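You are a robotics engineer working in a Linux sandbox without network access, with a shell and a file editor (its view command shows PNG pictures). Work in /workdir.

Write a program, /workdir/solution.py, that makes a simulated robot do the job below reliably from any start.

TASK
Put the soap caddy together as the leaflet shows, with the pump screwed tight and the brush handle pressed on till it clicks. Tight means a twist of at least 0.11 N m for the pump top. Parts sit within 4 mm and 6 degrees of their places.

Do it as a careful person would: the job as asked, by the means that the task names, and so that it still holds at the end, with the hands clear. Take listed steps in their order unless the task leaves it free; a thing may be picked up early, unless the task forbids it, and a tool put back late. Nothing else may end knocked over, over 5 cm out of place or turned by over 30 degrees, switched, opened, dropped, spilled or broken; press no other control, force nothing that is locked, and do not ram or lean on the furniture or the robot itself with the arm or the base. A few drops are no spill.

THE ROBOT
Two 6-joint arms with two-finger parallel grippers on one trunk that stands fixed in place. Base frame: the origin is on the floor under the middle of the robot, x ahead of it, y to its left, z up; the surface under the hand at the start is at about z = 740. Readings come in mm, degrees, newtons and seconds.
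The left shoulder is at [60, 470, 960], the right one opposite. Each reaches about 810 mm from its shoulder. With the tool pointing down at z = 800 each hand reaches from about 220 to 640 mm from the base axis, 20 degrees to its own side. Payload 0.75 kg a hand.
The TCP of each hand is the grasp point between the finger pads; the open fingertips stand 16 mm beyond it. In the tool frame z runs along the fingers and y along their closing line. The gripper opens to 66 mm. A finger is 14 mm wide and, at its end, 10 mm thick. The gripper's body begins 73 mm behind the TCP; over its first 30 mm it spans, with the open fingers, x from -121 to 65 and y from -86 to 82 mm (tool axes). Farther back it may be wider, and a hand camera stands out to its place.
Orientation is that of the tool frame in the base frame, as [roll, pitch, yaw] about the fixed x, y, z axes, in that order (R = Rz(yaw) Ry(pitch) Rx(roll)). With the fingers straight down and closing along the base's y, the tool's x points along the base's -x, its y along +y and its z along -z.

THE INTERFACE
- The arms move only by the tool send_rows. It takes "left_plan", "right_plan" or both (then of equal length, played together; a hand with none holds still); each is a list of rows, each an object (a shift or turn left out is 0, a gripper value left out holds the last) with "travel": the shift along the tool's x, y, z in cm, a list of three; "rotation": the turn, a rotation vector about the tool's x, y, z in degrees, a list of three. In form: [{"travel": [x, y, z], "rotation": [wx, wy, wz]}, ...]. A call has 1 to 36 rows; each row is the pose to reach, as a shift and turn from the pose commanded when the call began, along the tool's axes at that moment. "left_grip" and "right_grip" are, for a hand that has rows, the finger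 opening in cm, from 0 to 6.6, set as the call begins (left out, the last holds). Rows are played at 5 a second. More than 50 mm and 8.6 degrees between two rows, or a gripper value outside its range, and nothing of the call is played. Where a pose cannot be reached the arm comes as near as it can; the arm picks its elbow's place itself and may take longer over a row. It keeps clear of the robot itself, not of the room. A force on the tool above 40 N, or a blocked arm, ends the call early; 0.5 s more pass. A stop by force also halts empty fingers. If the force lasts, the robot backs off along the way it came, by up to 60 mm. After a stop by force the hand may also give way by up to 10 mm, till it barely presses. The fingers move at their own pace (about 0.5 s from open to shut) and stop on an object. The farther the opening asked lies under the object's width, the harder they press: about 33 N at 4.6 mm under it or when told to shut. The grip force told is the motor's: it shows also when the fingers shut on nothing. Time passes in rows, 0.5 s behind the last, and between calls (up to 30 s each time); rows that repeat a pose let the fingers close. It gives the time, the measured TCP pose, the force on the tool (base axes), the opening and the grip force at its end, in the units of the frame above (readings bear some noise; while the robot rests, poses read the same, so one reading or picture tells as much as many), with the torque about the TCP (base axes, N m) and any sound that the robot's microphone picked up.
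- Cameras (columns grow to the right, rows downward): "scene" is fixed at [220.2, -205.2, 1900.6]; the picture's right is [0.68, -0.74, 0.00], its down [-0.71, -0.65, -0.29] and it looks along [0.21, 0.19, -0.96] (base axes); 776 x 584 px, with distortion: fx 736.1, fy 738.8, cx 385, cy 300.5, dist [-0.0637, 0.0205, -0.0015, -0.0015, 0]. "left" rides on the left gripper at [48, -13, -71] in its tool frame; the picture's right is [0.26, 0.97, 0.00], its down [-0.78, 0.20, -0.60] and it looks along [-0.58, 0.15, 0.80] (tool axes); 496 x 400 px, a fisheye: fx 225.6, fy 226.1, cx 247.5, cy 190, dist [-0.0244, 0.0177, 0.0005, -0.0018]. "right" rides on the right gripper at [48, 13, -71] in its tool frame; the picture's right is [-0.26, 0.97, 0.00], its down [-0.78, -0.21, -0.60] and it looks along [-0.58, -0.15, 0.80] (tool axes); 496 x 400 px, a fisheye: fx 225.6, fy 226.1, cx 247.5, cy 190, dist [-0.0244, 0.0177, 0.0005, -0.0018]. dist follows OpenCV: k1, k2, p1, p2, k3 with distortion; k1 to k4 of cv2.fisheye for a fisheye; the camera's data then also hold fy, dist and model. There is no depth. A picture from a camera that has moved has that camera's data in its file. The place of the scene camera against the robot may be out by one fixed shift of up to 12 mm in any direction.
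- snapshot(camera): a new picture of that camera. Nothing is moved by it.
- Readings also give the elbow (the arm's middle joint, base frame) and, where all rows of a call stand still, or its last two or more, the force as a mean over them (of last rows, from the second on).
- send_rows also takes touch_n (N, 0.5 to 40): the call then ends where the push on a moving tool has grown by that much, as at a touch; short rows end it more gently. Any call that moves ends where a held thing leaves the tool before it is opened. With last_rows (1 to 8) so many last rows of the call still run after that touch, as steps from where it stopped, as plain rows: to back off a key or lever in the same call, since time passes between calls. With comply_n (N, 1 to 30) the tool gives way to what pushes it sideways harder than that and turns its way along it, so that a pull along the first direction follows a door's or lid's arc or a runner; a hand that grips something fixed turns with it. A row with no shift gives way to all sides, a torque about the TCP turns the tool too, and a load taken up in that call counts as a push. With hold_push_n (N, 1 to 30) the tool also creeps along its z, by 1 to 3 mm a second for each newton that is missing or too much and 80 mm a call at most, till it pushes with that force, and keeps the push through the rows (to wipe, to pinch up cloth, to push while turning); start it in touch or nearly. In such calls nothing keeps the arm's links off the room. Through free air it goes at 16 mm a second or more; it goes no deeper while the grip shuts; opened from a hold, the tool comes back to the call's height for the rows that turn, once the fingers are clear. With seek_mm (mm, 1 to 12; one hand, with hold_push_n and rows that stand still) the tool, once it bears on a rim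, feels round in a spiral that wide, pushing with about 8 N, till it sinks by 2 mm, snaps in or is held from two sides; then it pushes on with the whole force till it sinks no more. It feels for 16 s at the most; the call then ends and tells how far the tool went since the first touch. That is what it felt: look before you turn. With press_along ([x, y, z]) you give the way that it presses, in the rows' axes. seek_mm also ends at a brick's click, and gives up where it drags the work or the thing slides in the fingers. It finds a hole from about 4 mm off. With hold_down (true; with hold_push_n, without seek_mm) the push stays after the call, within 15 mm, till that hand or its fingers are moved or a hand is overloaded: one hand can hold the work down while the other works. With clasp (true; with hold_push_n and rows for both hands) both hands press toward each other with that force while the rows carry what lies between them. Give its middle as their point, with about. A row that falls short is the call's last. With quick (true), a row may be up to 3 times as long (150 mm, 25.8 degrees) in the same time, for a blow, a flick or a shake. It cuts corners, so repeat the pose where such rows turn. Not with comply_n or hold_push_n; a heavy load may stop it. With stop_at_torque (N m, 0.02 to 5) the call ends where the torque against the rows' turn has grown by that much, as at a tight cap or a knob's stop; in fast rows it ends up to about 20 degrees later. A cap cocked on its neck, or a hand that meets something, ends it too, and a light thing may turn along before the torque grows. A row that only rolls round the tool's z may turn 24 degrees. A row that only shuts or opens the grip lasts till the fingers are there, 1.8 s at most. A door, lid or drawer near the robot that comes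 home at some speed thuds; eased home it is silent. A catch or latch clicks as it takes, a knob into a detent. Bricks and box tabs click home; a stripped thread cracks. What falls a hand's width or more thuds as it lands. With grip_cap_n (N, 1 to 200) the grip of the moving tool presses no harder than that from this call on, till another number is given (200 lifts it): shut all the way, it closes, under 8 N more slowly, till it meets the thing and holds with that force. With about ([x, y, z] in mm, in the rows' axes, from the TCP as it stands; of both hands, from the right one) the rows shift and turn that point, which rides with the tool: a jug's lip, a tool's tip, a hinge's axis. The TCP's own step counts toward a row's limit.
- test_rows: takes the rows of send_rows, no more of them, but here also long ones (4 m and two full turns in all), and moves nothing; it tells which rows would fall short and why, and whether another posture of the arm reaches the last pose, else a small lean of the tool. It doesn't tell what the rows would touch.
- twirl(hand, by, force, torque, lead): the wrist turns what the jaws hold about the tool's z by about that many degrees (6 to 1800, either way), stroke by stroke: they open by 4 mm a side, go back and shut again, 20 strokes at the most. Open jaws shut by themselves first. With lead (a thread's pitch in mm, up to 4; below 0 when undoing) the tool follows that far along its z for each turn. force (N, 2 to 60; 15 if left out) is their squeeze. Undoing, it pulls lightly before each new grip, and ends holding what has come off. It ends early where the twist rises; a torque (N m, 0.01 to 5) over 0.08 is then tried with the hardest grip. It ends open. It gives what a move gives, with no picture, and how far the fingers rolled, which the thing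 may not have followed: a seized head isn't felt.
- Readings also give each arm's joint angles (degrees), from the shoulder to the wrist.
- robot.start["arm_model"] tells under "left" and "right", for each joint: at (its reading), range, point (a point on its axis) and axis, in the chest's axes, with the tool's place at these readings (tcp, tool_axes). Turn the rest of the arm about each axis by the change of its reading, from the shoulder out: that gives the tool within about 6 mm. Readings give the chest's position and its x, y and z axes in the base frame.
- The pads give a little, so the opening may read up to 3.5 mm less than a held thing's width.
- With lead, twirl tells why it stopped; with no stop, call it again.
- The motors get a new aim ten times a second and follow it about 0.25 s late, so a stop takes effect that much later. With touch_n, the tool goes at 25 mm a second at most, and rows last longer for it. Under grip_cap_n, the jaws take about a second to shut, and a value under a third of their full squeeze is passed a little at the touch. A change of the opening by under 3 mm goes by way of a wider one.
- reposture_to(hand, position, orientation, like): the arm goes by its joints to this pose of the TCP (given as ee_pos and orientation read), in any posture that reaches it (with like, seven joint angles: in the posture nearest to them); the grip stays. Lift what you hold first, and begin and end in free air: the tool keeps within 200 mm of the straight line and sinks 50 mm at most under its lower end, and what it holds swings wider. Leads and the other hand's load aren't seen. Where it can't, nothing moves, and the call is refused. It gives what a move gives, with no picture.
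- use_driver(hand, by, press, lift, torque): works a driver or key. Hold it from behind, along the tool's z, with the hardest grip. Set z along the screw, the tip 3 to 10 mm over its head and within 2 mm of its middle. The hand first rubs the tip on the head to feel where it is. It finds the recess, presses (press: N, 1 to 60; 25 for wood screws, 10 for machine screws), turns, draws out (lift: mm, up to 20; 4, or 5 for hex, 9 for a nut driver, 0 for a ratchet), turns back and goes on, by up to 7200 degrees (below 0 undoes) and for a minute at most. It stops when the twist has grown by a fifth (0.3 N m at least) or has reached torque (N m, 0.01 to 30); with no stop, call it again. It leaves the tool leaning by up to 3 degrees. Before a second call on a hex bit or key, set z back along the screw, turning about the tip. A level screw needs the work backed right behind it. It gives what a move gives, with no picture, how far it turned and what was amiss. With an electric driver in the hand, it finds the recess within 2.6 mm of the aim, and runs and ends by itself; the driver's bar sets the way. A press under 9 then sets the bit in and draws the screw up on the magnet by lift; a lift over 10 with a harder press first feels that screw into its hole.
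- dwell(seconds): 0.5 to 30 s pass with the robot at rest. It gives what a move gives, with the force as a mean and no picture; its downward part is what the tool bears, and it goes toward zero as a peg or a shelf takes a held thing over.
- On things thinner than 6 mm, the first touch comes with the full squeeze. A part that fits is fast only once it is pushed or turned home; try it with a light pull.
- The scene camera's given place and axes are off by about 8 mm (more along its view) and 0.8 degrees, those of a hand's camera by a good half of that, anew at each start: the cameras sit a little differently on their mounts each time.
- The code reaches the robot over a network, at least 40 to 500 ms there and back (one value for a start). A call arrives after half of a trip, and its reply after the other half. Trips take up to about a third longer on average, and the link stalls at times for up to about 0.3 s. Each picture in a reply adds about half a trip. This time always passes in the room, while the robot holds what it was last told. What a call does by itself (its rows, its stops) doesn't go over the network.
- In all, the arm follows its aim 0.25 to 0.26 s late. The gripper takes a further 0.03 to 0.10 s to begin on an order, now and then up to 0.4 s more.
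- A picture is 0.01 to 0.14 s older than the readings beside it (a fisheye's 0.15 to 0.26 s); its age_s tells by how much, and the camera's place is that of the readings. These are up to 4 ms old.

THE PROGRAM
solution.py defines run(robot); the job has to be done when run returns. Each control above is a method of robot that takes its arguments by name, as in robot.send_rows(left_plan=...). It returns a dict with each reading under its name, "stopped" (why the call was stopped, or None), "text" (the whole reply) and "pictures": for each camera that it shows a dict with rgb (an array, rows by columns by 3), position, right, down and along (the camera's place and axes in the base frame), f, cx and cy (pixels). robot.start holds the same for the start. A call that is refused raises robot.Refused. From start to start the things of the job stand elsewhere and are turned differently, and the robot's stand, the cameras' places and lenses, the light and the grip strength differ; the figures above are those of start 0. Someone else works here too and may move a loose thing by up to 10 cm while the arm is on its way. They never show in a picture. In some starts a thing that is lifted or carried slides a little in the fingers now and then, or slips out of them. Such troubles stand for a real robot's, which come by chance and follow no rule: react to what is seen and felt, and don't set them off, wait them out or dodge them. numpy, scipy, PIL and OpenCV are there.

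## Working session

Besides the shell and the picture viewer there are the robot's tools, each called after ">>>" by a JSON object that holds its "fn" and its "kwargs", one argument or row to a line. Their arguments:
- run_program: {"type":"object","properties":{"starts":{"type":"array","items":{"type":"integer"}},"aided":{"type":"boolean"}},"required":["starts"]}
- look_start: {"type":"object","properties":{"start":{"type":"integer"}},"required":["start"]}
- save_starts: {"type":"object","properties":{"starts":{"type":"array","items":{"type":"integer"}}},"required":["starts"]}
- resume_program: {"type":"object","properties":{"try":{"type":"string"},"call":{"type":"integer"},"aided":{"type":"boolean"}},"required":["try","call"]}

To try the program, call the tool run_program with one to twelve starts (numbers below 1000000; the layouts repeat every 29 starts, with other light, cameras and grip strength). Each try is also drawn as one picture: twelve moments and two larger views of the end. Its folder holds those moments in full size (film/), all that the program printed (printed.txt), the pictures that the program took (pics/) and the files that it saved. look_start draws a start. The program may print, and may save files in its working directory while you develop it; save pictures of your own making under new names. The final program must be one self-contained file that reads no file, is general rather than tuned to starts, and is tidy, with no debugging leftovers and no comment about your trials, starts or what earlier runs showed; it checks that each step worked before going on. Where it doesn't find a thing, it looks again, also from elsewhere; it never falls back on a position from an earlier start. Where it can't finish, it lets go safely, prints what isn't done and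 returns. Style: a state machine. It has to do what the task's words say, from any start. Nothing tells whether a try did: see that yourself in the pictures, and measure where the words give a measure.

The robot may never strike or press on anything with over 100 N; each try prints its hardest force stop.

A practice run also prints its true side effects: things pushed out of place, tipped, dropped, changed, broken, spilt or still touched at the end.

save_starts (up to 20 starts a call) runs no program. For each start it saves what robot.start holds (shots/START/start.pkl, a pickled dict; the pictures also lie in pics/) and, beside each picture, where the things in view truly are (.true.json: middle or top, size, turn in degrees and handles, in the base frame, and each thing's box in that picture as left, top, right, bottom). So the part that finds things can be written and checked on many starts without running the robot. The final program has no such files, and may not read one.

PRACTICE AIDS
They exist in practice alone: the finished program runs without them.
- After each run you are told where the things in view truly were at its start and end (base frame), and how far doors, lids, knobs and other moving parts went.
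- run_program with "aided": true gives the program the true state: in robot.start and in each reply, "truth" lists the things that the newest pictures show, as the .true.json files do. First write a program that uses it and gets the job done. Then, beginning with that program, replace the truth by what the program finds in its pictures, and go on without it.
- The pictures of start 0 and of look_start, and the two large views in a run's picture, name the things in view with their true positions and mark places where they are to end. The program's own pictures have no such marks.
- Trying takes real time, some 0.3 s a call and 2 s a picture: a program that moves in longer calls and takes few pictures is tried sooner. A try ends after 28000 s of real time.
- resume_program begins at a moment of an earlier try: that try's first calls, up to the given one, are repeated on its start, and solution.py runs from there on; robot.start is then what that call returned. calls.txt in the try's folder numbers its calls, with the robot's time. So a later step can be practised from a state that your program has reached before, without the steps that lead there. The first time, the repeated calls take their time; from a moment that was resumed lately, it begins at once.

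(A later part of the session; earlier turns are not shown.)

```bash
cd /workdir; sed -n 271,520p src/f_plan.py
```

```text
            doubt = sum(np.linalg.inv(self.information(eye, hiding + [(finger_shape(WIDE), M)], *s, point)) for s in subjects)
            weights = np.array([1, 1, 0.5, 1, 1, 1])
            scored.append((np.log(np.diag(doubt) @ weights) + 0.15 * strain(q) + 0.002 * np.abs(q - world.joints(hand)).max(), q))
        for _, q in sorted(scored, key=lambda s: s[0]):
            things = arm_things(hand, q, WIDE)[:3]
            if clearance(things, fixed, 15) >= 15 and clearance(things, keep_off, 10) >= 10:
                return q
        return None

    @staticmethod
    def information(eye, things, shape, M, point):
        """What the edges of a shape that are in sight tell about its shift at a point and its turn."""
        points, stretches, _ = shape.samples(apply(inv(M), eye[:3, 3]))
        step = len(points) // 60 + 1
        points, stretches = apply(M, points[::step]), stretches[::step] @ M[:3, :3].T * step
        far, rays = norm(points - eye[:3, 3]), unit(points - eye[:3, 3])
        local = rays @ eye[:3, :3]
        seen = (local[:, 2] > 0.55) & (np.abs(local[:, 1]) < 0.7) & (cast_all(things, eye[:3, 3], rays)[0] > far - 1.5)
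        across = np.cross(stretches, rays)[seen]
        rates = np.c_[unit(across), np.radians(np.cross(points[seen] - point, unit(across)))]
        return (rates.T * norm(across) * (150 / far[seen]) ** 3) @ rates / 10 + np.eye(6) / 4


class Leg(NamedTuple):
    """A move of a part in one grip. With a grip of no width the part is dragged."""

    cost: float
    hand: str
    grip: Grip
    place: Place
    then: object = None  # the leg of the other hand, which takes the part over in the air


class Moves:
    """Finds the cheapest way to bring a part to its place: in one grip, from hand to hand, or by a spot on the table."""

    def __init__(self, planner, name, failed):
        """failed are legs that led to trouble; grips like theirs cost more."""
        world = planner.world
        self.planner, self.world, self.name, self.shape, self.failed = planner, world, name, SHAPES[name], failed
        self.others, self.obstacles = (things([name] + world.riders(name)) for things in (planner.loose, planner.obstacles))
        self.source, self.memo = Place(None, world.where(name), (planner.rise(name) - HOVER,)), {}
        self.ends = [Place(None, planner.goal(PLACES[name].turned(a)), PLACES[name].gates, (a,)) for a in PLACES[name].turns]
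        self.holder = world.holder[name] if world.holder[name] in HANDS else None
        self.all = self.legs(GRIPS[name])
        self.first = self.all
        if self.holder:
            width = world.opening[self.holder]
            grip = Grip(inv(self.source.seat) @ world.where(self.holder), width, min(WIDE, width + 12), 0)
            self.first = [Leg(0, self.holder, grip, self.source)]

    def legs(self, grips):
        return [Leg(g.cost + self.shyness(hand, g), hand, g, self.source) for hand in HANDS for g in grips]

    def shyness(self, hand, grip):
        return 1.5 * sum(leg.hand == hand and np.abs((leg.grip.tool - grip.tool) * [50, 50, 50, 1]).max() < 15 for leg in self.failed)

    # -- costs

    def remembered(self, function, leg, place):
        if place is self.source and self.holder:
            return 0.0
        M, lift = place.seat @ leg.grip.tool, max(RISE, place.entry + HOVER)
        key = function.__name__, leg.hand, lift, leg.grip.width, (np.round(M[:3] * [50, 50, 50, 1]) + 0.0).tobytes()
        if key not in self.memo:
            self.memo[key] = function(leg, M, lift, place)
        return self.memo[key]

    def reach(self, leg, place):
        """The cost of the postures that grip the part at a place, come and go there, and rise from there."""
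        def reach(leg, M, lift, _):
            cost = 0.5 * (1 + M[2, 2]) + strain(inverse(leg.hand, M)) if M[2, 2] < 0.2 else np.inf
            if cost < np.inf and strain(inverse(leg.hand, backed(M, STANDOFF))) < np.inf:
                return cost + 0.3 * strain(inverse(leg.hand, shifted(M, (lift + 6) * UP)))
            return np.inf

        return self.remembered(reach, leg, place)

    def room(self, leg, place):
        """The cost of how near those postures come to things."""
        def room(leg, M, lift, place):
            least, grip = 10, leg.grip
            for N, lifted in [(backed(M, d), False) for d in (0, 15, STANDOFF)] + [(shifted(M, f * lift * UP), True) for f in (0, 0.5, 1)]:
                q = inverse(leg.hand, N)
                if q is None:
                    return np.inf
                things = arm_things(leg.hand, q, grip.width if lifted else grip.opening)[:3]
                things[0] = things[0][0], shifted(N, 3 * UP)  # the fingertips may touch what the part stands on
                least = clearance(things, self.obstacles, least)
                if not lifted and not (leg.hand == self.holder and leg.grip is self.first[0].grip):
                    least = clearance([(finger_shape(grip.opening), N), things[1]], [(self.shape, place.seat)], least - 2) + 2
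                if least < 1:
                    return np.inf
            return 4 / least - 0.4

        return self.remembered(room, leg, place)

    def ranked(self, legs, *also):
        """The legs that can be done, the cheapest first, with the costs at their places and at those other places."""
        heap = [(leg.cost + sum(self.reach(leg, p) for p in (*also, leg.place)), i, False) for i, leg in enumerate(legs)]
        heapq.heapify(heap)
        while heap and heap[0][0] < np.inf:
            cost, i, whole = heapq.heappop(heap)
            if whole:
                yield legs[i]._replace(cost=cost)
                continue
            for place in (*also, legs[i].place):
                cost += self.room(legs[i], place) if cost < np.inf else 0
            heapq.heappush(heap, (cost, i, True))

    def cheapest(self, legs, count):
        """For each hand the cheapest so many of the legs that differ in their grips."""
        found = {}
        for hand in HANDS:
            goal = len(found) + count
            for leg in self.ranked([leg for leg in legs if leg.hand == hand]):
                found.setdefault((hand, id(leg.grip)), leg)
                if len(found) == goal:
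                    break
        return list(found.values())

    def to_ends(self, legs):
        return [leg._replace(place=end) for leg in legs for end in self.ends]

    def true_end(self, leg):
        return leg._replace(place=PLACES[self.name].turned(*leg.place.turns))

    # -- ways

    def direct(self):
        legs = [leg for leg in self.first if self.reach(leg, self.source) < np.inf]
        if self.holder:
            legs = [leg._replace(cost=2 * self.shyness(leg.hand, leg.grip)) for leg in legs]
        leg = next(self.ranked(self.to_ends(legs), self.source), None)
        return leg and self.true_end(leg)

    def handover(self):
        """The first leg of a way from hand to hand, at the cost of both."""
        takes = self.cheapest(self.first, 120)
        gives = self.cheapest(self.to_ends([leg for leg in self.all if leg.grip.tool[2, 2] < 0.2 and leg.hand != self.holder]), 120)
        if not takes or not gives:
            return None
        A, B = (np.array([leg.grip.tool for leg in legs]) for legs in (takes, gives))
        apart = (A[:, :3, 2] @ B[:, :3, 2].T < 0.45) & (norm((A @ [0, 0, 8, 1])[:, None] - B @ [0, 0, 8, 1]) > 17)
        pairs = sorted((takes[i].cost + gives[j].cost, i, j) for i, j in zip(*np.nonzero(apart)) if takes[i].hand != gives[j].hand)
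        fitting = []
        for cost, i, j in pairs[:1500]:
            a, b = ([(shape, backed(leg.grip.tool, d)) for d in (0, 25) for shape in (finger_shape(leg.grip.opening), BODY[leg.hand])]
                    for leg in (takes[i], gives[j]))
            gap = clearance(a[:2], b[:2], 15)
            gap = min(clearance(a[:2], b[2:], gap), clearance(a[2:], b[:2], gap)) if gap > 5 else gap
            if gap > 5:
                fitting.append((cost + 15 / gap - 1, takes[i], gives[j]))
            if len(fitting) == 25:
                break
        meetings = [(cost + extra + self.reach(a, spot) + self.reach(b, spot), a, b, spot)
                    for cost, a, b in sorted(fitting, key=lambda f: f[0])[:10] for extra, spot in self.meeting_spots(a, b)]
        best = None
        for cost, a, b, spot in sorted(meetings, key=lambda m: m[0])[:300]:
            if cost < (best.cost if best else np.inf) and clearance([(self.shape, spot.seat)], self.obstacles, 25) >= 25:
                cost += 3 * (self.room(a, spot) + self.room(b, spot))
                if cost < (best.cost if best else np.inf):
                    best = Leg(cost, a.hand, a.grip, spot, self.true_end(b))
        return best

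    def meeting_spots(self, a, b):
        """Places low over the table where two grips come from their arms' own sides, each with the cost of its height."""
        left, right = (leg.grip.tool[:3, 2] for leg in sorted((a, b), key=lambda leg: leg.hand))
        across, ahead = unit(right - left), unit(right + left + 1e-3)
        ahead = unit(ahead - across * (ahead @ across))
        random, low, high = self.world.random, *self.planner.area
        for _ in range(100):
            R = from_vector(random.normal(0, 18, 3)) @ rot_y(random.uniform(110, 190)) @ np.array([np.cross(across, ahead), across, ahead])
            middle = random.uniform((low[0] + 70, -120, TABLE + 50), (low[0] + 260, 120, TABLE + 220))
            yield (middle[2] - TABLE - 50) / 120, Place(None, pose(middle - R @ self.shape.middle, R))

    def by_table(self, takes, rest, seats):
        """The cheapest of the takes with a seat on the table as its end, at the cost of both legs."""
        gives = self.cheapest(self.to_ends(self.from_above(self.all, rest)), 25)
        ways = []
        for seat in itertools.islice(seats, 300 if takes and gives else 0):
            spot = Place(None, seat)
            ways.append((sum(min(leg.cost + self.reach(leg, spot) for leg in legs) for legs in (takes, gives)), spot))
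        best = None
        for cost, spot in sorted(ways, key=lambda w: w[0])[:25]:
            if cost < (best.cost if best else np.inf):
                first, second = (next(self.ranked([leg._replace(place=spot) for leg in legs]), None) for legs in (takes, gives))
                if first and second and (not best or first.cost + second.cost < best.cost):
                    best = first._replace(cost=first.cost + second.cost)
        return best

    @staticmethod
    def from_above(legs, rest):
        """The legs whose grips suit a part that lies on the table in that way."""
        return [leg for leg in legs if (rest @ leg.grip.tool)[2, 2] < -0.4
                and apply(rest @ leg.grip.tool, finger_shape(leg.grip.opening).corners)[:, 2].min() > -2]

    def within(self, seat, gap):
        corners = apply(seat, self.shape.corners)[:, :2]
        return (corners > self.planner.area[0]).all() and (corners < self.planner.area[1]).all() \
            and clearance([(self.shape, seat)], self.others, gap) >= gap

    def free_seats(self, rest):
        random = self.world.random
        seats = (resting(self.name, rest, random.uniform(*self.planner.area), random.uniform(0, 360)) for _ in range(4000))
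        return (seat for seat in seats if self.within(seat, 25))

    def detour(self):
        """A leg that sets the part down on a free spot."""
        rest = max(RESTS[self.name][0], key=lambda r: r[2, :3] @ self.source.seat[2, :3])
        return self.by_table(self.cheapest(self.from_above(self.first, rest), 25), rest, self.free_seats(rest))

    def aside(self):
        """A leg that just sets the held part down: as it rests best or, failing that, as it hangs."""
        hanging = pose(R=self.source.seat[:3, :3])
        for rest in (*RESTS[self.name][0], shifted(hanging, -apply(hanging, self.shape.corners)[:, 2].min() * UP)):
            legs = [leg._replace(place=Place(None, seat)) for leg in self.from_above(self.first, rest)
                    for seat in itertools.islice(self.free_seats(rest), 100)]
            for leg in self.ranked(legs):
                return leg
        return None

    def drag(self):
        """A leg that slides a flat part over the table, with the fingertips on top of it."""
        M, random = self.source.seat, self.world.random
        corners, middle = apply(M, self.shape.corners), apply(M, self.shape.middle)
        if self.holder or corners[:, 2].max() > TABLE + 11:
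            return None
        top = corners[np.argsort(corners[:, 2])[-4:]]
        points = [top.mean(0) + f * (corner - top.mean(0)) for corner in top for f in (0.2, 0.5, 0.7)]
        grips = [g._replace(tool=inv(M) @ g.tool) for point, a, lean in itertools.product(points, range(0, 360, 20), (-60, -45, -30, 30, 45, 60))
                 for g in pinches(point + 7.3 * abs(np.sin(np.radians(lean))) * UP, rot_z(a) @ Y, -UP, 0, 0, [lean], 0, 4)]

        def seats():
            for shift, turn in zip(random.uniform(-120, 120, (1500, 2)), random.uniform(-50, 50, 1500)):
                way = [shifted(*spun(M, middle, [f * turn]), [*(f * shift), 0]) for f in (1, 0.7, 0.4, 0.15)]
                if all(self.within(N, gap) for N, gap in zip(way, (15, 10, 6, 2))):
                    yield way[0]

        return self.by_table(self.cheapest(self.legs(grips), 25), shifted(M, -np.r_[M[:2, 3], TABLE]), seats())

    def best(self, toll):
        """The first leg of the cheapest way, or None; a second leg costs toll more."""
        best = self.direct()
        for way, extra in ((self.detour, toll), (self.handover, toll), (self.drag, toll + 4)):
            if not best or best.cost > extra + 1.5:
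                leg = way()
                if leg and (not best or leg.cost + extra < best.cost):
                    best = leg._replace(cost=leg.cost + extra)
        return best
```

```bash
cd /workdir; cat src/g_arm.py
```

```text
from f_plan import *
# ---------------------------------------------------------------- moving and looking

STIFFNESS = np.array([3.5, 3.8, 3.8, 3.2, 3.8, 0.19])  # of the joints, N m a degree
RUN_UP = np.array([0.5, 0.6, 0.7, 0.7, 0.7, 0.7])
EMPTY = 1.5  # an opening with nothing between the fingers


class Trouble(Exception):
    """Something didn't go as planned."""


def tool_read(reading, hand):
    return pose(reading[f"{hand}_ee_pos"], Rotation.from_euler("xyz", reading[f"{hand}_orientation"], degrees=True).as_matrix())


def joints_read(reading, hand):
    """An arm's joint angles; the tool's pose tells them more finely than their own reading."""
    q = np.array(reading[f"{hand}_joint angles"])[[0, 1, 3, 4, 5, 6]] * JOINT_SIGN[hand]
    fine = inverse(hand, tool_read(reading, hand), q)
    return fine if fine is not None and np.abs(fine - q).max() < 0.3 else q


def dead_band(hand, q):
    """The middle and the half width of the range in which each joint rests off its command."""
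    elbow, wrist, M = arm_links(hand, q)
    out, fore = rot_z(q[0])[:, 0], rot_z(q[0]) @ rot_y(q[1] + q[2]) @ rot_z(q[3])
    upper, lower, tool = (elbow - SHOULDER[hand]) @ out / 300, (wrist - elbow) @ out / 300, M[:3, 2] @ out
    load, weight = 0.6 * upper + 0.4 * lower + 0.1 * tool, np.cross(UP, M[:3, 2])
    middle = np.array([0, 1.55 * load, 0.38 * (lower + 0.25 * tool), 0.6 * weight @ fore[:, 2], 0.23 * weight @ fore[:, 1], 0])
    return middle, np.array([0.17, 0.1 + 0.9 * abs(load), 0.37, 0.2, 0.2, 0.16])


class Friction:
    """Learns by how much an arm's dead bands are shifted and widened, from where its joints come to rest."""

    def __init__(self, hand):
        self.hand = hand
        self.x, self.P = np.r_[np.zeros(6), np.ones(6)], np.diag([0.3] * 6 + [0.2] * 6) ** 2

    def band(self, q):
        middle, half = dead_band(self.hand, q)
        return middle + self.x[:6], half * self.x[6:]

    def drift(self, sigma):
        self.P[:6, :6] += np.diag(sigma * np.array([0.6, 1, 1, 1, 1, 1])) ** 2

    def learn(self, q, command, way):
        """Takes in a posture that the joints slid into, each in its way (0 for one that didn't)."""
        middle, half = self.band(q)
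        slid = way != 0
        H = np.c_[np.eye(6), -np.diag(way * dead_band(self.hand, q)[1])][slid]
        scatter = np.linalg.pinv(jacobian(self.hand, q, forward(self.hand, q)[:3, 3]), 0.01) * ([0.35] * 3 + [0.12] * 3)
        spread = H @ self.P @ H.T + (scatter @ scatter.T + 0.06**2 * np.eye(6))[np.ix_(slid, slid)]
        miss = (q - command - middle + way * half)[slid]
        if slid.any() and np.minimum(np.abs(miss), np.abs(miss + self.x[:6][slid])).max() < 1.5:
            gain = self.P @ H.T @ np.linalg.inv(spread)
            self.x, self.P = self.x + gain @ miss, self.P - gain @ H @ self.P


def eased(points, hand, pace):
    """Rows along a path of joint angles: at most pace mm a row, starting and ending gently."""
    points = np.vstack([np.linspace(a, b, 2 + int(np.abs(b - a).max() / 3)) for a, b in zip(points, points[1:])])
    poses = [forward(hand, q) for q in points]
    steps = [between(a, b) for a, b in zip(poses, poses[1:])]
    length = np.r_[0, np.cumsum([max(norm(d[:3]), 4.2 * norm(d[3:]), 3.5 * np.abs(b - a).max(), 1e-6)
                                 for d, a, b in zip(steps, points, points[1:])])]
    marks = [0.0]
    while marks[-1] < length[-1] - 0.01:
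        left = length[-1] - marks[-1]
        marks.append(marks[-1] + min(pace, 6 + marks[-1], 1.0 + 0.5 * left, left))
    return np.column_stack([np.interp(marks[1:] or marks, length, c) for c in points.T])


class Rig:
    """Moves the arms to true poses, leading each joint by its friction, and feeds what is read and seen to the estimate."""

    def __init__(self, robot):
        self.robot, self.world = robot, World(robot.start["pictures"]["scene"])
        self.planner = Planner(self.world)
        self.friction = {hand: Friction(hand) for hand in HANDS}
        self.clicks = 0
        self.take(robot.start)
        self.command = {hand: self.world.q[hand] - dead_band(hand, self.world.q[hand])[0] for hand in HANDS}

    def take(self, reading):
        self.reading = reading
        self.clicks += any(sound in str(reading.get("heard")) for sound in ("snap", "click"))
        for hand in HANDS:
            self.world.read(hand, joints_read(reading, hand), reading[f"{hand}_gripper_width"])

    def send(self, hand, commands, **options):
        """Plays rows of commanded joint angles."""
        rows = []
        for a, b in zip([self.command[hand], *commands], commands):
            d = between(forward(hand, a), forward(hand, b))
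            rows += list(np.linspace(a, b, 2 + int(max(norm(d[:3]) / 48, norm(d[3:]) / 8.3)))[1:])
        for first in range(0, len(rows), 36):
            back = inv(forward(hand, self.command[hand]))
            steps = [back @ forward(hand, q) for q in rows[first:first + 36]]
            plan = [{"travel": (D[:3, 3] / 10).tolist(), "rotation": to_vector(D[:3, :3]).tolist()} for D in steps]
            try:
                self.take(self.robot.send_rows(**{f"{hand}_plan": plan}, **options))
            except self.robot.Refused as refusal:
                raise Trouble(f"the {hand} arm's move was refused: {refusal}") from refusal
            stopped, short = self.reading["stopped"], "out of reach" in self.reading["text"]
            self.command[hand] = rows[first:first + 36][-1]
            if stopped or short or np.abs(self.world.q[hand] - self.command[hand]).max() > 8:
                self.command[hand] = self.world.q[hand] - (0 if stopped else self.friction[hand].band(self.world.q[hand])[0])
                self.friction[hand].drift(0.5)
                raise Trouble(f"the {hand} arm " + (f"stopped: {stopped}" if stopped else "fell short"))
            if self.world.held(hand) and not self.gripping(hand):
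                raise Trouble(f"the {self.world.held(hand)} has left the fingers")

    def play(self, hand, postures, touching=False, pushes=0.0, at_point=FINGERTIP, **options):
        """Goes through postures (true joint angles), one a row. A joint that has hardly to move is left to stick.

        pushes are the newtons with which a point of the tool is to bear down in each row.
        """
        friction, start = self.friction[hand], self.world.q[hand]
        at, way, run, commands = start.copy(), np.zeros(6), np.zeros(6), []
        for true, push in zip(postures, np.broadcast_to(pushes, len(postures))):
            q = true - self.world.joint_error(hand)
            step = q - at
            onward = step * way > 0
            going = onward | (np.abs(step) > 0.12)
            run[going] = (onward * run + np.abs(step))[going]
            way[going], at[going] = np.sign(step)[going], q[going]
            middle, half = friction.band(q)
            torque = -push * np.degrees(jacobian(hand, true, apply(forward(hand, true), at_point))[2]) / 1000
            commands.append(at - middle + way * half + torque / STIFFNESS)
        self.send(hand, commands, **options)
        friction.drift(np.clip(0.01 * np.abs(at - start).max(), 0.02, 0.25))
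        self.note = self.world.q[hand] - at, way * (run > 0.4)  # DEV
        if not touching:
            friction.learn(self.world.q[hand], commands[-1], way * (run > 0.4))

    def posture(self, hand, M):
        q = inverse(hand, M, self.world.joints(hand))
        if q is None or (q < JOINT_MIN - [5, 5, 10, 5, 5, 5]).any() or (q > JOINT_MAX + 5).any():
            raise Trouble(f"the {hand} arm doesn't reach")
        return q

    def line(self, hand, M, pace=12, **options):
        """Moves the tool straight to a pose."""
        start = self.world.where(hand)
        d = between(start, M)
        way = [self.posture(hand, start @ nudge(f * d)) for f in np.linspace(0, 1, 2 + int(norm(d[:3]) / 12))]
        self.play(hand, eased(way, hand, pace), **options)

    def press(self, hand, M, force, point):
        """Takes the tool to a pose where it is in touch, and lets a point of it (in its frame) bear down with a force."""
        postures = eased([self.world.joints(hand), self.posture(hand, M)], hand, 4)
        pushes = np.r_[np.zeros(len(postures)), np.linspace(0, force, 2 + int(force / 4))[1:], force, force]
        self.play(hand, postures[np.minimum(np.arange(len(pushes)), len(postures) - 1)], True, pushes, point)

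    def arrive(self, hand, M, point, along, within, tries=3):
        """Brings the tool to a pose from which it will go along a direction, till a point (in its frame) is within so many mm.

        A joint at rest jumps when it breaks free, so all of them take a short run-up, as much along that direction as may be.
        """
        q = self.posture(hand, M)
        J = jacobian(hand, q, apply(M, point))
        sideways = I3 - np.outer(along, along)
        ahead = np.linalg.pinv(J, 0.01) @ np.r_[6 * along, 0, 0, 0]
        runs = [np.where(np.abs(ahead) > 0.2, np.sign(ahead), signs) * np.maximum(np.abs(ahead), RUN_UP)
                for signs in itertools.product(SIDES, repeat=6)]
        run = min(runs, key=lambda r: norm(sideways @ J[:3] @ r) - 0.5 * along @ J[:3] @ r)
        for _ in range(tries):
            now = self.world.where(hand)
            miss = apply(now, point) - apply(M, point)
            if norm(sideways @ miss) < within and abs(miss @ along) < 1 + within and norm(between(now, M)[3:]) < 0.3 + 0.2 * within:
                return
            start = eased([self.world.joints(hand), q - run], hand, 10)
            self.play(hand, np.r_[start[:max(1, len(start) - 3)], [q - f * run for f in (1, 1, 0.6, 0.3, 0.13, 0.04, 0)]])
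            print("    arrive", apply(self.world.where(hand), point) - apply(M, point), self.note[0] * 10)  # DEV
        if norm(apply(self.world.where(hand), point) - apply(M, point)) > 6:
            self.friction[hand] = Friction(hand)
            raise Trouble(f"the {hand} arm is held up")

    def travel(self, hand, q, opening=None):
        """Takes an arm to a posture by a clear way; the other arm makes room if it has to."""
        if q is None:
            raise Trouble(f"the {hand} arm doesn't reach")
        way = self.planner.route(hand, q, opening)
        if way is None and not self.parked(other(hand)) and not self.world.held(other(hand)):
            self.travel(other(hand), PARK[other(hand)])
            way = self.planner.route(hand, q, opening)
        if way is None:
            raise Trouble(f"the {hand} arm has no clear way")
        self.play(hand, eased([self.world.joints(hand), *way], hand, 30), **({} if opening is None else {f"{hand}_grip": opening / 10}))

    def gripping(self, hand):
        return self.world.opening[hand] > EMPTY

    def parked(self, hand):
        return np.abs(self.world.joints(hand) - PARK[hand]).max() < 5

    def park(self, *hands):
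        for hand in hands:
            if not self.parked(hand) and not self.world.held(hand):
                self.travel(hand, PARK[hand])

    def withdraw(self, hand, opening, distance=STANDOFF):
        """Opens the fingers and draws them straight back, as far as the arm goes."""
        self.relax(hand)
        self.fingers(hand, opening)
        ends = (backed(self.world.where(hand), f * distance) for f in (1, 0.75, 0.5, 0.25, 0))
        self.line(hand, next((M for M in ends if strain(inverse(hand, M)) < np.inf), self.world.where(hand)), 8)

    def relax(self, hand):
        """Lets an arm stop pushing."""
        self.play(hand, np.array([self.world.joints(hand)]), touching=True)

    def fingers(self, hand, opening, **options):
        self.send(hand, [self.command[hand]], **{f"{hand}_grip": float(opening) / 10}, **options)
        return self.world.opening[hand]

    def views(self, *cameras):
        pictures = [self.robot.snapshot(camera=camera)["pictures"][camera] for camera in cameras]
        return [self.world.view(camera, cam) for camera, cam in zip(cameras, pictures)]

    def observe(self, views, *names):
        """Refines the estimate with pictures and gives the parts that were seen.

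        A named part that should show but doesn't fit is searched for; if that fails, it is lost.
        """
        world = self.world
        looks = [world.look(view, names) for view in views]
        seen = {name for look in looks for name in look if look[name] >= GOOD_FIT}
        for name in names:
            shares = [look.get(name, 0) for look, view in zip(looks, views) if world.shows(view, name)]
            if shares and (min(shares) < SURE_FIT if world.holder[name] in (*HANDS, "bottle") else name not in seen):
                if not world.regain(views, name):
                    world.lost.append(name)
                    raise Trouble(f"the {name} isn't where it should be")
                seen.add(name)
        return seen

    def look(self, cameras, *names):
        return self.observe(self.views(*cameras), *names)

    def look_around(self, name, M, shun):
        """Pictures of a part at a pose by the free hands, from postures unlike those in shun, to which they are added."""
        middle, cameras, keep_off = apply(M, SHAPES[name].middle), [], [(SHAPES[name], M)]
        for hand in sorted(HANDS, key=lambda hand: norm(SHOULDER[hand] - middle)):
            q = None if self.world.held(hand) else self.planner.viewpoint(hand, keep_off[-1:], middle, keep_off, shun)
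            if q is not None and (not cameras or self.planner.route(hand, q, WIDE)):
                self.travel(hand, q, WIDE)
                cameras.append(hand)
                shun.append(q)
            if hand in cameras or self.world.held(hand):
                keep_off = self.planner.moving(hand, self.world.joints(hand)) + keep_off
        return self.views(*cameras)
```

```bash
cd /workdir; sed -n 1,260p src/h_job.py
```

```text
from g_arm import *
# ---------------------------------------------------------------- the job

TABLE_SPOTS = [np.array([x, y]) for x in (330, 510, 690) for y in (-340, -170, 0, 170, 340)]
LEAFLET_SPOTS = [np.array([x, y]) for x in (700, 820) for y in (-160, -40, 80, 200)]
WORKSPACE = np.array([220.0, -430, TABLE]), np.array([780.0, 430, TABLE + 150])
CALIBRATION = ((400, 190, 960, -35, 0), (420, 90, 930, 25, -20), (400, 170, 920, -90, 15))  # x, y, z, yaw, lean
COLLAR_GRIP, OVER_NOZZLE, PITCH, PUMP_HOME = 76.0, 47.0, 3.0, 41.0
SCREW_PUSH, TIGHT_READING, DRAG_PUSH = 21.0, 0.15, 8.0
MOST_TROUBLES, MOST_LEGS, MOST_STROKES = 24, 10, 20


class Stuck(Exception):
    """No way is left to go on with the job."""


class Job:
    """The state machine. Each state is a method that gives the next state, or None at the end.

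    survey, calibrate: find the parts and the errors of the arms
    choose:            take up the next step of the leaflet once the last one is seen to be done
    approach, grip, lift, carry, watch, insert, release, check: move one part (drag and put_back are side ways)
    wind, stroke, face: screw the pump tight
    recover, seek:     get the hands free after trouble and find what was lost
    inspect, finish:   look the caddy over, clear the hands and tell what isn't done
    """

    def __init__(self, robot):
        self.rig = Rig(robot)
        self.world, self.planner = self.rig.world, self.rig.planner
        self.todo, self.failed, self.legs = list(PLACES), [], dict.fromkeys(SHAPES, 0)
        self.name = self.leg = self.origin = self.first_sight = None
        self.troubles = self.clicks = self.strokes = self.tight_strokes = self.inspections = 0

    def run(self, state):
        while state:
            try:
                state = state()
            except Trouble as trouble:
                print(f"In {state.__name__}: {trouble}"[:160])
                self.troubles += 1
                state = self.recover if self.troubles < MOST_TROUBLES else self.finish
            except Stuck as reason:
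                print(f"Giving up: {reason}")
                state = self.finish

    # -- helpers

    @property
    def hand(self):
        return self.leg.hand

    def grip_pose(self):
        """Where the tool is to grip the part."""
        return self.world.where(self.name) @ self.leg.grip.tool

    def held_grip(self):
        """The grip as it has turned out."""
        return self.leg.grip._replace(tool=inv(self.world.where(self.name)) @ self.world.where(self.hand))

    def goal(self):
        """Where the part is to end; a round one may stay turned as it is."""
        goal = self.planner.goal(self.leg.place)
        if self.leg.place.turns == ROUND:
            return goal @ pose(R=rot_z(heading(goal[:3, :3].T @ self.world.where(self.name)[:3, 0])))
        return goal

    def over(self, goal, height):
        """The tool's pose that holds the part so high over a goal."""
        return shifted(goal, height * UP) @ self.held_grip().tool

    def height(self):
        """How high the part is over its goal."""
        return between(self.goal(), self.world.where(self.name))[2]

    def has_slid(self):
        return norm(between(self.leg.grip.tool, self.held_grip().tool)) > 7

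    def sense(self):
        """Looks at the part and at what takes it, which may have shifted in its own guides."""
        holder = self.leg.place.holder
        if holder is None:
            return self.rig.look([self.hand], self.name)
        if holder in PLACES:
            self.world.loosen(holder, np.array([1, 1, 0.1, 0.3, 0.3, 0.3]) * PLACES[holder].play / 4)
        return self.rig.look((self.hand, other(self.hand)), holder, self.name)

    def review(self, scene):
        """Follows the things on the table that the scene camera doesn't see in their places any more."""
        world = self.world
        for name in world.known():
            if world.holder[name] is None and name != "leaflet" and world.shows(scene, name):
                share = world.fit(scene, name)[0]
                print("   review", name, round(share, 2)) if share < 0.7 else None  # DEV
                if share < GOOD_FIT and world.find(scene, name, [apply(world.where(name), SHAPES[name].middle)[:2]], 130, 0.8):
                    print(f"The {name} has moved.")

    def plan(self):
        """The next leg for the part, or for one that lies on it."""
        world, planner, name = self.world, self.planner, self.name
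        toll = 3 + 2 * self.legs[name]
        if world.holder[name] in HANDS:
            moves = Moves(planner, name, self.failed)
            return (moves.best(toll) if name == self.todo[0] else moves.detour()) or moves.aside()
        above = [(SHAPES[name], shifted(world.where(name), 10 * UP))]
        for n in self.todo[1:]:
            if world.holder[n] is None and world.where(n)[2, 3] > world.where(name)[2, 3] + 4 \
                    and clearance(above, [(SHAPES[n], world.where(n))], 3) < 3:
                self.name = n
                return Moves(planner, n, self.failed).detour()
        leg = Moves(planner, name, self.failed).best(toll)
        if name == PARTITIONS[0] and all(world.holder[n] == "stand" for n in PARTITIONS):
            world.swap(*PARTITIONS)
            swapped = Moves(planner, name, self.failed).best(toll)
            if swapped and (not leg or swapped.cost < leg.cost):
                return swapped
            world.swap(*PARTITIONS)
        return leg

    # -- states: finding the parts

    def survey(self):
        rig, world = self.rig, self.world
        for hand in HANDS:
            rig.play(hand, eased([world.joints(hand), PARK[hand]], hand, 30), **{f"{hand}_grip": WIDE / 10})
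        scene, = rig.views("scene")
        world.find(scene, "leaflet", LEAFLET_SPOTS, 75, 0.8)
        for name in RESTS:
            if name not in ("leaflet", *PARTITIONS) and not world.find(scene, name, TABLE_SPOTS, 95, 0.72):
                world.lost.append(name)
        self.first_sight = scene, world.parts()
        corners = np.vstack([self.planner.area * 0.2 + 0.8 * self.planner.area.mean(0)]
                            + [apply(M, shape.corners)[:, :2] for shape, M in world.parts(["leaflet"])])
        self.planner.area = np.array([corners.min(0), corners.max(0)])
        return self.calibrate

    def calibrate(self):
        """Shows each hand's camera the table from a few sides, which tells how its arm's readings are off."""
        rig, world = self.rig, self.world
        for hand, side in zip(HANDS, (1, -1)):
            mounted = False
            for x, y, z, yaw, lean in CALIBRATION:
                rig.travel(hand, inverse(hand, pose((x, side * y, z), rot_z(side * yaw) @ rot_y(lean) @ DOWN)))
                view, = rig.views(hand)
                mounted = mounted or world.find_fingers(view)
                rig.observe([view])
            rig.park(hand)
        return self.choose

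    def seek(self):
        """Searches for a lost part from above, and then with the hands' cameras around the likeliest spots."""
        rig, world = self.rig, self.world
        self.name = name = world.lost[0]
        rig.park(*HANDS)
        scene, = rig.views("scene")
        self.review(scene)
        guesses, shun = [], []
        if name in world.base:
            guesses.append(world.where(name))
            scene.discount(*self.first_sight)
        guesses = world.hunt([scene], name, *WORKSPACE, 5)[:2] + guesses
        if world.find(scene, name, TABLE_SPOTS, 95):
            guesses.insert(0, world.where(name))
            world.lost.insert(0, name)
        for M in 2 * distinct(name, guesses, 4):
            views = rig.look_around(name, M, shun)
            rig.observe(views)
            if world.search_around([scene] + views, name, M):
                return self.choose
        raise Stuck(f"the {name} isn't to be found")

    # -- states: moving a part

    def choose(self):
        world, planner = self.world, self.planner
        if world.lost:
            return self.seek
        if not self.todo:
            return self.inspect
        held = world.held("left") or world.held("right")
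        self.name, self.leg = held or self.todo[0], None
        if not held and planner.seated(self.name):
            planner.settle(self.name)
            if self.name == "pump":
                return self.wind
            self.todo.pop(0)
            return self.choose
        if not held:
            self.review(*self.rig.views("scene"))
        self.leg = self.plan()
        self.legs[self.name] += 1
        if not self.leg or self.legs[self.name] > MOST_LEGS:
            raise Stuck(f"no way is left to move the {self.name}")
        return self.carry if held else self.approach

    def approach(self):
        """Brings the hand before the part, looking at it from above, from the standoff and from close by."""
        rig, world, name, hand, grip = self.rig, self.world, self.name, self.hand, self.leg.grip
        planned = world.where(name)
        world.loosen(name, [1.5, 1.5, 0.3, 0.3, 0.3, 1])
        for distance, height in ((STANDOFF, 60), (STANDOFF, 0), (sunk(name, grip) + 8, 0)):
            M = backed(self.grip_pose(), distance)
            q = inverse(hand, M)
            if height:
                q = None if q is None or world.holder[name] in HANDS else self.planner.raised(hand, q, height)
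                if q is None or clearance(arm_things(hand, q, WIDE)[:3], self.planner.obstacles(), 10) < 10:
                    continue
                rig.travel(hand, q, WIDE)
            elif distance == STANDOFF:
                rig.travel(hand, q, grip.opening)
            else:
                rig.line(hand, M)
            rig.look([hand], name)
            if unlike(name, planned, world.where(name)) > 15:
                print(f"The {name} has moved.")
                return self.choose
        return self.grip

    def grip(self):
        """Closes the fingers on the part; a hand that held it out lets go."""
        rig, world, name, hand, grip = self.rig, self.world, self.name, self.hand, self.leg.grip
        M, holder = self.grip_pose(), world.holder[name]
        rig.arrive(hand, backed(M, sunk(name, grip) + 4), FINGERTIP, M[:3, 2], 1.0)
        over_table = apply(M, finger_shape(grip.opening).corners)[:, 2].min() - TABLE
        rig.line(hand, shifted(M, -(over_table + 1.5) * UP) if over_table < 3 else M, 6, touching=True)
        if grip.width == 0:
            return self.drag
        width = rig.fingers(hand, 0)
        print("  width", width, "of", grip.width, between(M, world.where(hand)))  # DEV
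        if not max(EMPTY, grip.width - 5) < width < grip.width + 3:
            raise Trouble(f"the fingers missed the {name}")
        off = apply(inv(M), apply(world.where(hand), FINGERTIP))[1] * M[:3, 1]
        self.origin, self.clicks = shifted(world.where(name), off), rig.clicks
        world.put(name, self.origin, hand, [1.5, 0.7, 1.5, 1.5, 2, 1.5])
        rig.friction[hand].drift(0.15)
        if holder in HANDS:
            rig.withdraw(holder, min(WIDE, world.opening[holder] + 13))
            self.origin = None
        elif holder == "stand":
            world.loosen(holder, [2, 2, 0.3, 0.3, 0.3, 2])
        return self.lift

    def drag(self):
        """Slides the part over the table under the fingertips."""
        rig, world, name, hand = self.rig, self.world, self.name, self.hand
        start, end = world.where(hand), self.over(self.leg.place.seat, 0)
        rig.press(hand, shifted(start, -UP), DRAG_PUSH, FINGERTIP)
        rig.line(hand, end, 6, touching=True, pushes=DRAG_PUSH)
        world.put(name, self.leg.place.seat, None, [15, 15, 0.2, 0.2, 0.2, 8])
        rig.withdraw(hand, self.leg.grip.opening)
        return self.check

    def lift(self):
        """Lifts the part clear and looks how it hangs in the fingers."""
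        rig, world, name, hand = self.rig, self.world, self.name, self.hand
        if self.origin is not None:
            rig.line(hand, shifted(world.where(hand), self.planner.rise(name) * UP), 8)
        rig.look([hand], name)
        grip = self.held_grip()
        print("  slid", between(inv(self.leg.grip.tool), inv(grip.tool)), "sunk", sunk(name, grip), sunk(name, self.leg.grip))  # DEV
```

```bash
cd /workdir; sed -n 261,510p src/h_job.py; cat devlib.py
```

```text
        if self.origin is not None and sunk(name, grip) < min(8, sunk(name, self.leg.grip) - 4):
            print(f"The {name} has slid to the fingertips.")
            return self.put_back
        return self.choose if self.has_slid() else self.carry

    def put_back(self):
        self.rig.line(self.hand, self.over(self.origin, 0), 6, touching=True)
        self.leg = self.leg._replace(place=Place(None, self.origin))
        return self.release

    def carry(self):
        rig, place, hand = self.rig, self.leg.place, self.hand
        q = inverse(hand, self.over(self.planner.goal(place), 0 if self.leg.then else place.entry + HOVER))
        rig.travel(hand, q if q is None or self.leg.then else self.planner.raised(hand, q, 25))
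        self.world.loosen(self.name, [2, 0.3, 3, 1.5, 2, 0.5])
        if self.leg.then:
            rig.look([hand], self.name)
            self.leg = self.leg.then
            return self.approach
        return self.watch if place.holder else self.insert

    def watch(self):
        """The free hand takes a place from which it sees the part go in."""
        world, place, hand, watcher = self.world, self.leg.place, self.hand, other(self.hand)
        goal = self.planner.goal(place)
        poses = [self.over(goal, h) for h in (*place.gates, 0, place.entry + HOVER)] + [backed(self.over(goal, 0), STANDOFF)]
        postures = [q for q in (inverse(hand, M) for M in poses) if q is not None] + [world.joints(hand)]
        keep_off = [thing for q in postures for thing in arm_things(hand, q, self.leg.grip.opening)[:3]]
        keep_off.append((SHAPES[self.name], world.where(self.name)))
        subjects = [(SHAPES[self.name], shifted(goal, (place.gates[-1] + 4) * UP)), (SHAPES[place.holder], world.where(place.holder))]
        shun = []
        for _ in range(3):
            q = self.planner.viewpoint(watcher, subjects, goal[:3, 3] + place.entry * UP, keep_off, shun)
            if q is None or self.planner.route(watcher, q, WIDE):
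                break
            shun.append(q)
        self.rig.travel(watcher, PARK[watcher] if q is None or len(shun) == 3 else q, WIDE)
        return self.insert

    def insert(self):
        """Lines the part up over each of its guides and lowers it; where it catches, it is lifted and lined up anew."""
        rig, world, name, hand, place = self.rig, self.world, self.name, self.hand, self.leg.place
        self.sense()
        if self.has_slid():
            return self.choose
        rig.travel(hand, inverse(hand, self.over(self.planner.goal(place), place.entry + HOVER - 4)))
        for gate in place.gates:
            for _ in range(4):
                foot = apply(inv(self.held_grip().tool), (place.entry - gate) * UP)
                rig.arrive(hand, self.over(self.goal(), gate + 5), foot, -UP, 1.5, 1)
                if name not in self.sense():
                    raise Trouble(f"the {name} isn't to be seen")
                if self.has_slid():
                    raise Trouble(f"the {name} has slid in the fingers")
                print("  hover", self.planner.miss(name), np.sqrt(np.diag(world.doubt(name, (0, 0, 0), place.holder))))  # DEV
                rig.arrive(hand, self.over(self.goal(), gate + 3), foot, -UP, 0.6, 4)
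                print("  settled", self.planner.miss(name))  # DEV
                rig.line(hand, self.over(self.goal(), gate - 7), 3, touching=True)
                print("  entered", self.planner.miss(name))  # DEV
                if self.height() < gate - 2:
                    break
                world.loosen(name, [0.5, 0.3, 0.5, 0.5, 1.5, 0.5])
            else:
                raise Trouble(f"the {name} doesn't go in")
        rig.line(hand, self.over(self.goal(), 0), 6, touching=True)
        return self.press

    def press(self):
        """Presses the part home. The handle has to click, and then it sets the brush in the middle of its cell."""
        rig, world, name, hand, place = self.rig, self.world, self.name, self.hand, self.leg.place
        for push in (place.push, place.push + 7):
            rig.press(hand, shifted(world.where(hand), -UP), push, inv(self.held_grip().tool)[:3, 3])
            if place.holder is None:
                return self.release
            world.loosen(name, [0.5, 0.3, 0.5, 0.5, 1, 0.5])
            rig.look((hand, other(hand)))
            print("  pressed", self.planner.miss(name), rig.reading[hand + "_wrist_force"], rig.clicks)  # DEV
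            if name == "handle" and rig.clicks > self.clicks:
                off = (self.planner.goal(PLACES["head"]) - world.where(name))[:3, 3] * [1, 1, 0]
                if norm(off) > 1.5:
                    rig.line(hand, shifted(world.where(hand), off + UP), 2, touching=True)
                world.put("head", world.where(name) @ inv(place.seat), "frame", [1, 1, 1, 1, 1, 1])
                return self.release
            if self.planner.seated(name) and (name != "handle" or push > place.push):
                return self.release
        raise Trouble(f"the {name} doesn't go home")

    def release(self):
        self.rig.relax(self.hand)
        self.world.put(self.name, self.world.where(self.name), self.leg.place.holder, [1, 1, 0.7, 1, 1, 1])
        self.rig.withdraw(self.hand, self.leg.grip.opening)
        return self.check

    def check(self):
        self.sense()
        print("  placed", self.name, self.planner.miss(self.name))  # DEV
        return self.choose

    # -- states: screwing the pump on

    def over_collar(self, hand, height, roll):
        """The posture with the tool upright, so high over where it grips the pump's collar, and the wrist at that roll."""
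        q = inverse(hand, pose(apply(self.world.where("pump"), (COLLAR_GRIP + height) * UP), DOWN))
        return None if q is None else np.r_[q[:5], roll]

    def first_roll(self):
        """The roll that has the nozzle between the fingers, with the wrist wound back."""
        tool = forward(self.hand, self.over_collar(self.hand, 0, 0))
        return np.clip(heading(tool[:3, :3].T @ self.world.where("pump")[:3, 1]) % 180 - 180, -155, -25)

    def take_collar(self):
        rig, hand, roll = self.rig, self.hand, self.first_roll()
        way = [self.world.joints(hand)] + [self.over_collar(hand, h, roll) for h in (OVER_NOZZLE, OVER_NOZZLE / 2, 0)]
        if any(q is None for q in way):
            raise Trouble(f"the {hand} arm doesn't reach the pump")
        rig.play(hand, eased(way, hand, 34), **{f"{hand}_grip": self.leg.grip.opening / 10})
        rig.arrive(hand, forward(hand, way[-1]), np.zeros(3), -UP, 2.0)
        if abs(rig.fingers(hand, 0) - self.leg.grip.width) > 4:
            raise Trouble("the fingers missed the pump's collar")

    def leave_collar(self, turned, sunk):
        world = self.world
        world.put("pump", world.where("pump") @ pose(-sunk * UP, rot_z(-turned)), "bottle", [0.5, 0.5, 1.5, 0.5, 0.5, 6])
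        world.loosen("bottle", [1, 1, 0.1, 0.1, 0.1, 0.1])
        self.rig.withdraw(self.hand, self.leg.grip.opening, OVER_NOZZLE)
        self.rig.look([self.hand], "pump")

    def wind(self):
        """Brings the hand that suits best over the pump."""
        cost, hand = min((strain(self.over_collar(hand, OVER_NOZZLE, 0)), hand) for hand in HANDS)
        if cost == np.inf:
            raise Stuck("no hand gets over the pump")
        self.leg = Leg(cost, hand, Grip(I4, 29.0, 48.0, 0), PLACES["pump"])
        self.rig.park(other(hand))
        self.rig.travel(hand, self.over_collar(hand, OVER_NOZZLE, self.first_roll()), WIDE)
        self.rig.look([hand], "pump")
        return self.stroke if self.tight_strokes < 2 else self.face

    def stroke(self):
        """Half a turn of the pump. The hand bears down, so that the bottle stands still till the thread is tight."""
        rig, world, hand = self.rig, self.world, self.hand
        self.strokes += 1
        if self.strokes > MOST_STROKES:
            raise Stuck("the pump doesn't get tight")
        self.take_collar()
        start, twists = world.joints(hand), []
        down = (rig.posture(hand, shifted(world.where(hand), -PITCH / 2 * UP)) - start) * [1, 1, 1, 1, 1, 0]
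        for rows in np.array_split(np.linspace(0, 1, 24), 3):
            rig.play(hand, start + rows[:, None] * (down + [0, 0, 0, 0, 0, 180]), True, SCREW_PUSH * np.minimum(0.4 + 10 * rows, 1), np.zeros(3))
            twists.append(rig.reading[f"{hand}_moment"][2])
        stiff = np.mean(twists[1:]) > TIGHT_READING
        self.leave_collar(180, 0 if stiff else PITCH / 2)
        height = between(world.where("bottle"), world.where("pump"))[2]
        print("  twists", twists, rig.reading[hand + "_wrist_force"], between(world.where("bottle"), world.where("pump")))  # DEV
        if height < PUMP_HOME:
            self.tight_strokes += 1 if stiff else 0.4
        return self.stroke if self.tight_strokes < 2 else self.face

    def face(self):
        """Turns the bottle by its pump till the nozzle points to the front, and sets it in the middle of its cell."""
        rig, world, hand = self.rig, self.world, self.hand
        for _ in range(6):
            goal = self.planner.goal(PLACES["bottle"])
            turn = (heading(world.where("pump")[:3, 0]) - heading(goal[:3, 0]) + 20) % 360 - 20
            off = (goal - world.where("bottle"))[:3, 3] * [1, 1, 0]
            print("  face", turn, off)  # DEV
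            if abs(turn) < 3 and norm(off) < 1.5:
                break
            self.take_collar()
            turn = min(turn, 160 - world.joints(hand)[5])
            end = rig.posture(hand, shifted(world.where(hand), off))
            rig.play(hand, eased([world.joints(hand), end + [0, 0, 0, 0, 0, turn]], hand, 34), True)
            world.put("bottle", shifted(world.where("bottle"), off), "frame", [1, 1, 0.3, 0.3, 0.3, 1])
            self.leave_collar(turn, 0)
        self.todo.remove("pump")
        return self.choose

    # -- states: trouble and the end

    def let_go(self, hand):
        """Sets down what a hand holds: on a free spot if there is a way to one, else where it is."""
        rig, world, name = self.rig, self.world, self.world.held(hand)
        leg = Moves(self.planner, name, []).aside()
        try:
            if leg:
                rig.travel(hand, inverse(hand, shifted(leg.place.seat, RISE * UP) @ leg.grip.tool))
            drop = next((d for d in range(250) if clearance([(SHAPES[name], shifted(world.where(name), -d * UP))], self.planner.obstacles(), 1) < 1), 0)
            rig.line(hand, shifted(world.where(hand), -(drop + 1) * UP), 6, touching=True)
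        finally:
            world.lose(name)
            rig.withdraw(hand, min(WIDE, world.opening[hand] + 13))

    def recover(self):
        """Gets the hands clear of whatever they met; a part that has left the fingers is lost."""
        rig, world = self.rig, self.world
        self.failed += [self.leg] if self.leg else []
        for hand in HANDS:
            name = world.held(hand)
            if name and rig.gripping(hand) and name not in world.lost:
                if name == "handle" and rig.clicks > self.clicks:
                    return self.release
                self.rise_clear(hand, name)
            elif name and world.opening[hand] > EMPTY:
                self.let_go(hand)
            elif name or self.leg and hand == self.hand and not rig.parked(hand):
                if name:
                    world.lose(name)
                rig.withdraw(hand, max(self.leg.grip.opening, world.opening[hand]), 40)
        return self.choose

    def rise_clear(self, hand, name):
        """Lifts a held part out of what it touches, and looks at it."""
        rig, world = self.rig, self.world
        if clearance([(SHAPES[name], world.where(name))], self.planner.obstacles(), 8) < 8:
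            rig.line(hand, forward(hand, self.planner.raised(hand, world.joints(hand), self.planner.rise(name))), 6, touching=True)
        world.loosen(name, [2, 0.5, 2, 1.5, 3, 1.5])
        rig.look([hand], name)

    def inspect(self):
        """Looks the caddy over; what isn't in its place is done again."""
        rig, world = self.rig, self.world
        self.inspections += 1
        shown = [name for name in PLACES if name not in ("grid", "head")]
        for name in shown:
            world.loosen(name, [0.7, 0.7, 0.3, 0.5, 0.5, 0.5])
        rig.observe(rig.look_around("bottle", world.where("bottle"), []), *shown)
        self.todo = [name for name in PLACES if not self.planner.seated(name)]
        print("  inspect", {n: self.planner.miss(n) for n in PLACES})  # DEV
        return self.choose if self.todo and self.inspections < 3 else self.finish

    def finish(self):
        for hand in HANDS:
            try:
                if self.world.held(hand):
                    self.let_go(hand)
                self.rig.park(hand)
            except Trouble as trouble:
                print(f"In finish: {trouble}")
        print(f"Not done: {', '.join(self.todo)}." if self.todo else "The soap caddy is together.")


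def run(robot):
    job = Job(robot)
    job.run(job.survey)

# ======== development harness
import pickle as _pickle, time as _time, os as _os, io as _io, json as _json, traceback as _tb
np.set_printoptions(precision=1,suppress=True,linewidth=200)
_NAME={'bamboo grid':'grid','brush handle':'handle','brush head':'head','caddy frame':'frame','cloth rail':'rail','drip dish':'dish','parts stand':'stand','pump top':'pump','soap bottle':'bottle','bamboo partition':'partition'}
class _P(_pickle.Pickler):
    def persistent_id(s,o):
        if isinstance(o,type) and globals().get(o.__name__) is o and o.__name__!='Rotation': return o.__name__
        if isinstance(o,Recorder): return '_robot'
class _U(_pickle.Unpickler):
    def persistent_load(s,n): return globals().get(n)
def _dump(o): f=_io.BytesIO(); _P(f).dump(o); return f.getvalue()
def _undump(b): return _U(_io.BytesIO(b)).load()
def _light(r):
    r=dict(r); r['pictures']={c:{k:v for k,v in p.items() if k!='rgb'} for c,p in r.get('pictures',{}).items()}; return r
class Recorder:
    def __init__(s,robot):
        s._r=robot; s.start=robot.start; s.Refused=robot.Refused; s.log=[]; s.n=0; s.truth={}; s.spent={}
    def __getattr__(s,name):
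        f=getattr(s._r,name)
        def g(**k):
            s.n+=1
            t=_time.time()
            try: r=f(**k); s.spent[name]=s.spent.get(name,0)+_time.time()-t
            except s.Refused as e:
                s.log.append(dict(n=s.n,name=name,k=k,r=None,err=str(e))); raise
            s.log.append(dict(n=s.n,name=name,k=k,r=_light(r)))
            if name=='snapshot': s.rgb=r['pictures'][k['camera']]['rgb']
            return r
        return g
def _hook(job):
    look=World.look; W=job.world
    def l(self,view,first=()):
        before=_dump(self); t=_time.time(); seen=look(self,view,first); e=next(e for e in _robot.log[::-1] if e['name']=='snapshot' and e['k']['camera']==view.camera)
        e.update(before=before,after=_dump(self),first=first,notes=self.notes)
        _say(f'   look {e["n"]} {view.camera} {_time.time()-t:.1f}s '+' '.join(n.replace('partition ','p') for n in self.notes)); return seen
    World.look=l
def _say(*a):
    with open('trace.txt','a') as f: __builtins_print(*a,file=f)
import builtins as _b
__builtins_print=_b.print
def print(*a):
    _say(*a)
    if not str(a[0]).startswith(' '): __builtins_print(*a)
def run(robot):
    global _robot
    _robot=Recorder(robot); cfg=_json.load(open('/workdir/dev.json')); t0=_time.time(); _os.makedirs('ck',exist_ok=True)
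    if cfg.get('resume'):
        job,state,_robot.n=_undump(open(cfg['resume'],'rb').read()); state=cfg.get('state') or state; job.rig.take(robot.start)
    else: job,state=Job(_robot),cfg.get('state','survey')
    job.todo=cfg.get('todo',job.todo)
    if cfg.get('skip'): job.todo=[n for n in job.todo if n not in cfg['skip']]
    _hook(job)
    def wrap(name):
        f=getattr(Job,name)
        def g(self):
            self.rig.reading=_light(self.rig.reading); self.planner.note=self.world.last=None
            open(f'ck/{_robot.n:03d}_{name}.pkl','wb').write(_dump((self,name,_robot.n)))
            _say(f'{_robot.n} {name} {self.name} t={self.rig.reading["time_s"]:.0f} real={_time.time()-t0:.0f}'+(f' {self.leg.hand} cost {self.leg.cost:.1f} z {self.leg.grip.tool[:3,2]} at {self.leg.grip.tool[:3,3]} w {self.leg.grip.width} to {self.leg.place.holder} {bool(self.leg.then)}' if name=='approach' else ''))
            if [name,self.todo[0] if self.todo else None]==cfg.get('until'): return None
            return f(self)
        g.__name__=name; setattr(Job,name,g)
    for n in STATES: wrap(n)
    try: job.run(globals()[state](job) if state.startswith('exp') else getattr(job,state))
    except Exception: __builtins_print(_tb.format_exc()[-300:]); _say(_tb.format_exc())
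    finally: job.rig.reading=_light(job.rig.reading); job.planner.note=job.world.last=None; open(f'ck/{_robot.n:03d}_zend.pkl','wb').write(_dump((job,'choose',_robot.n))); _pickle.dump(dict(start=_light(robot.start),log=_robot.log),open('log.pkl','wb')); __builtins_print('calls',_robot.n,'real',round(_time.time()-t0),{k:round(v) for k,v in _robot.spent.items()},_time.strftime('%X'))
STATES=[n for n,f in vars(Job).items() if callable(f) and f.__code__.co_argcount==1 and f.__code__.co_firstlineno>=Job.survey.__code__.co_firstlineno and n not in('first_roll','take_collar')]
```

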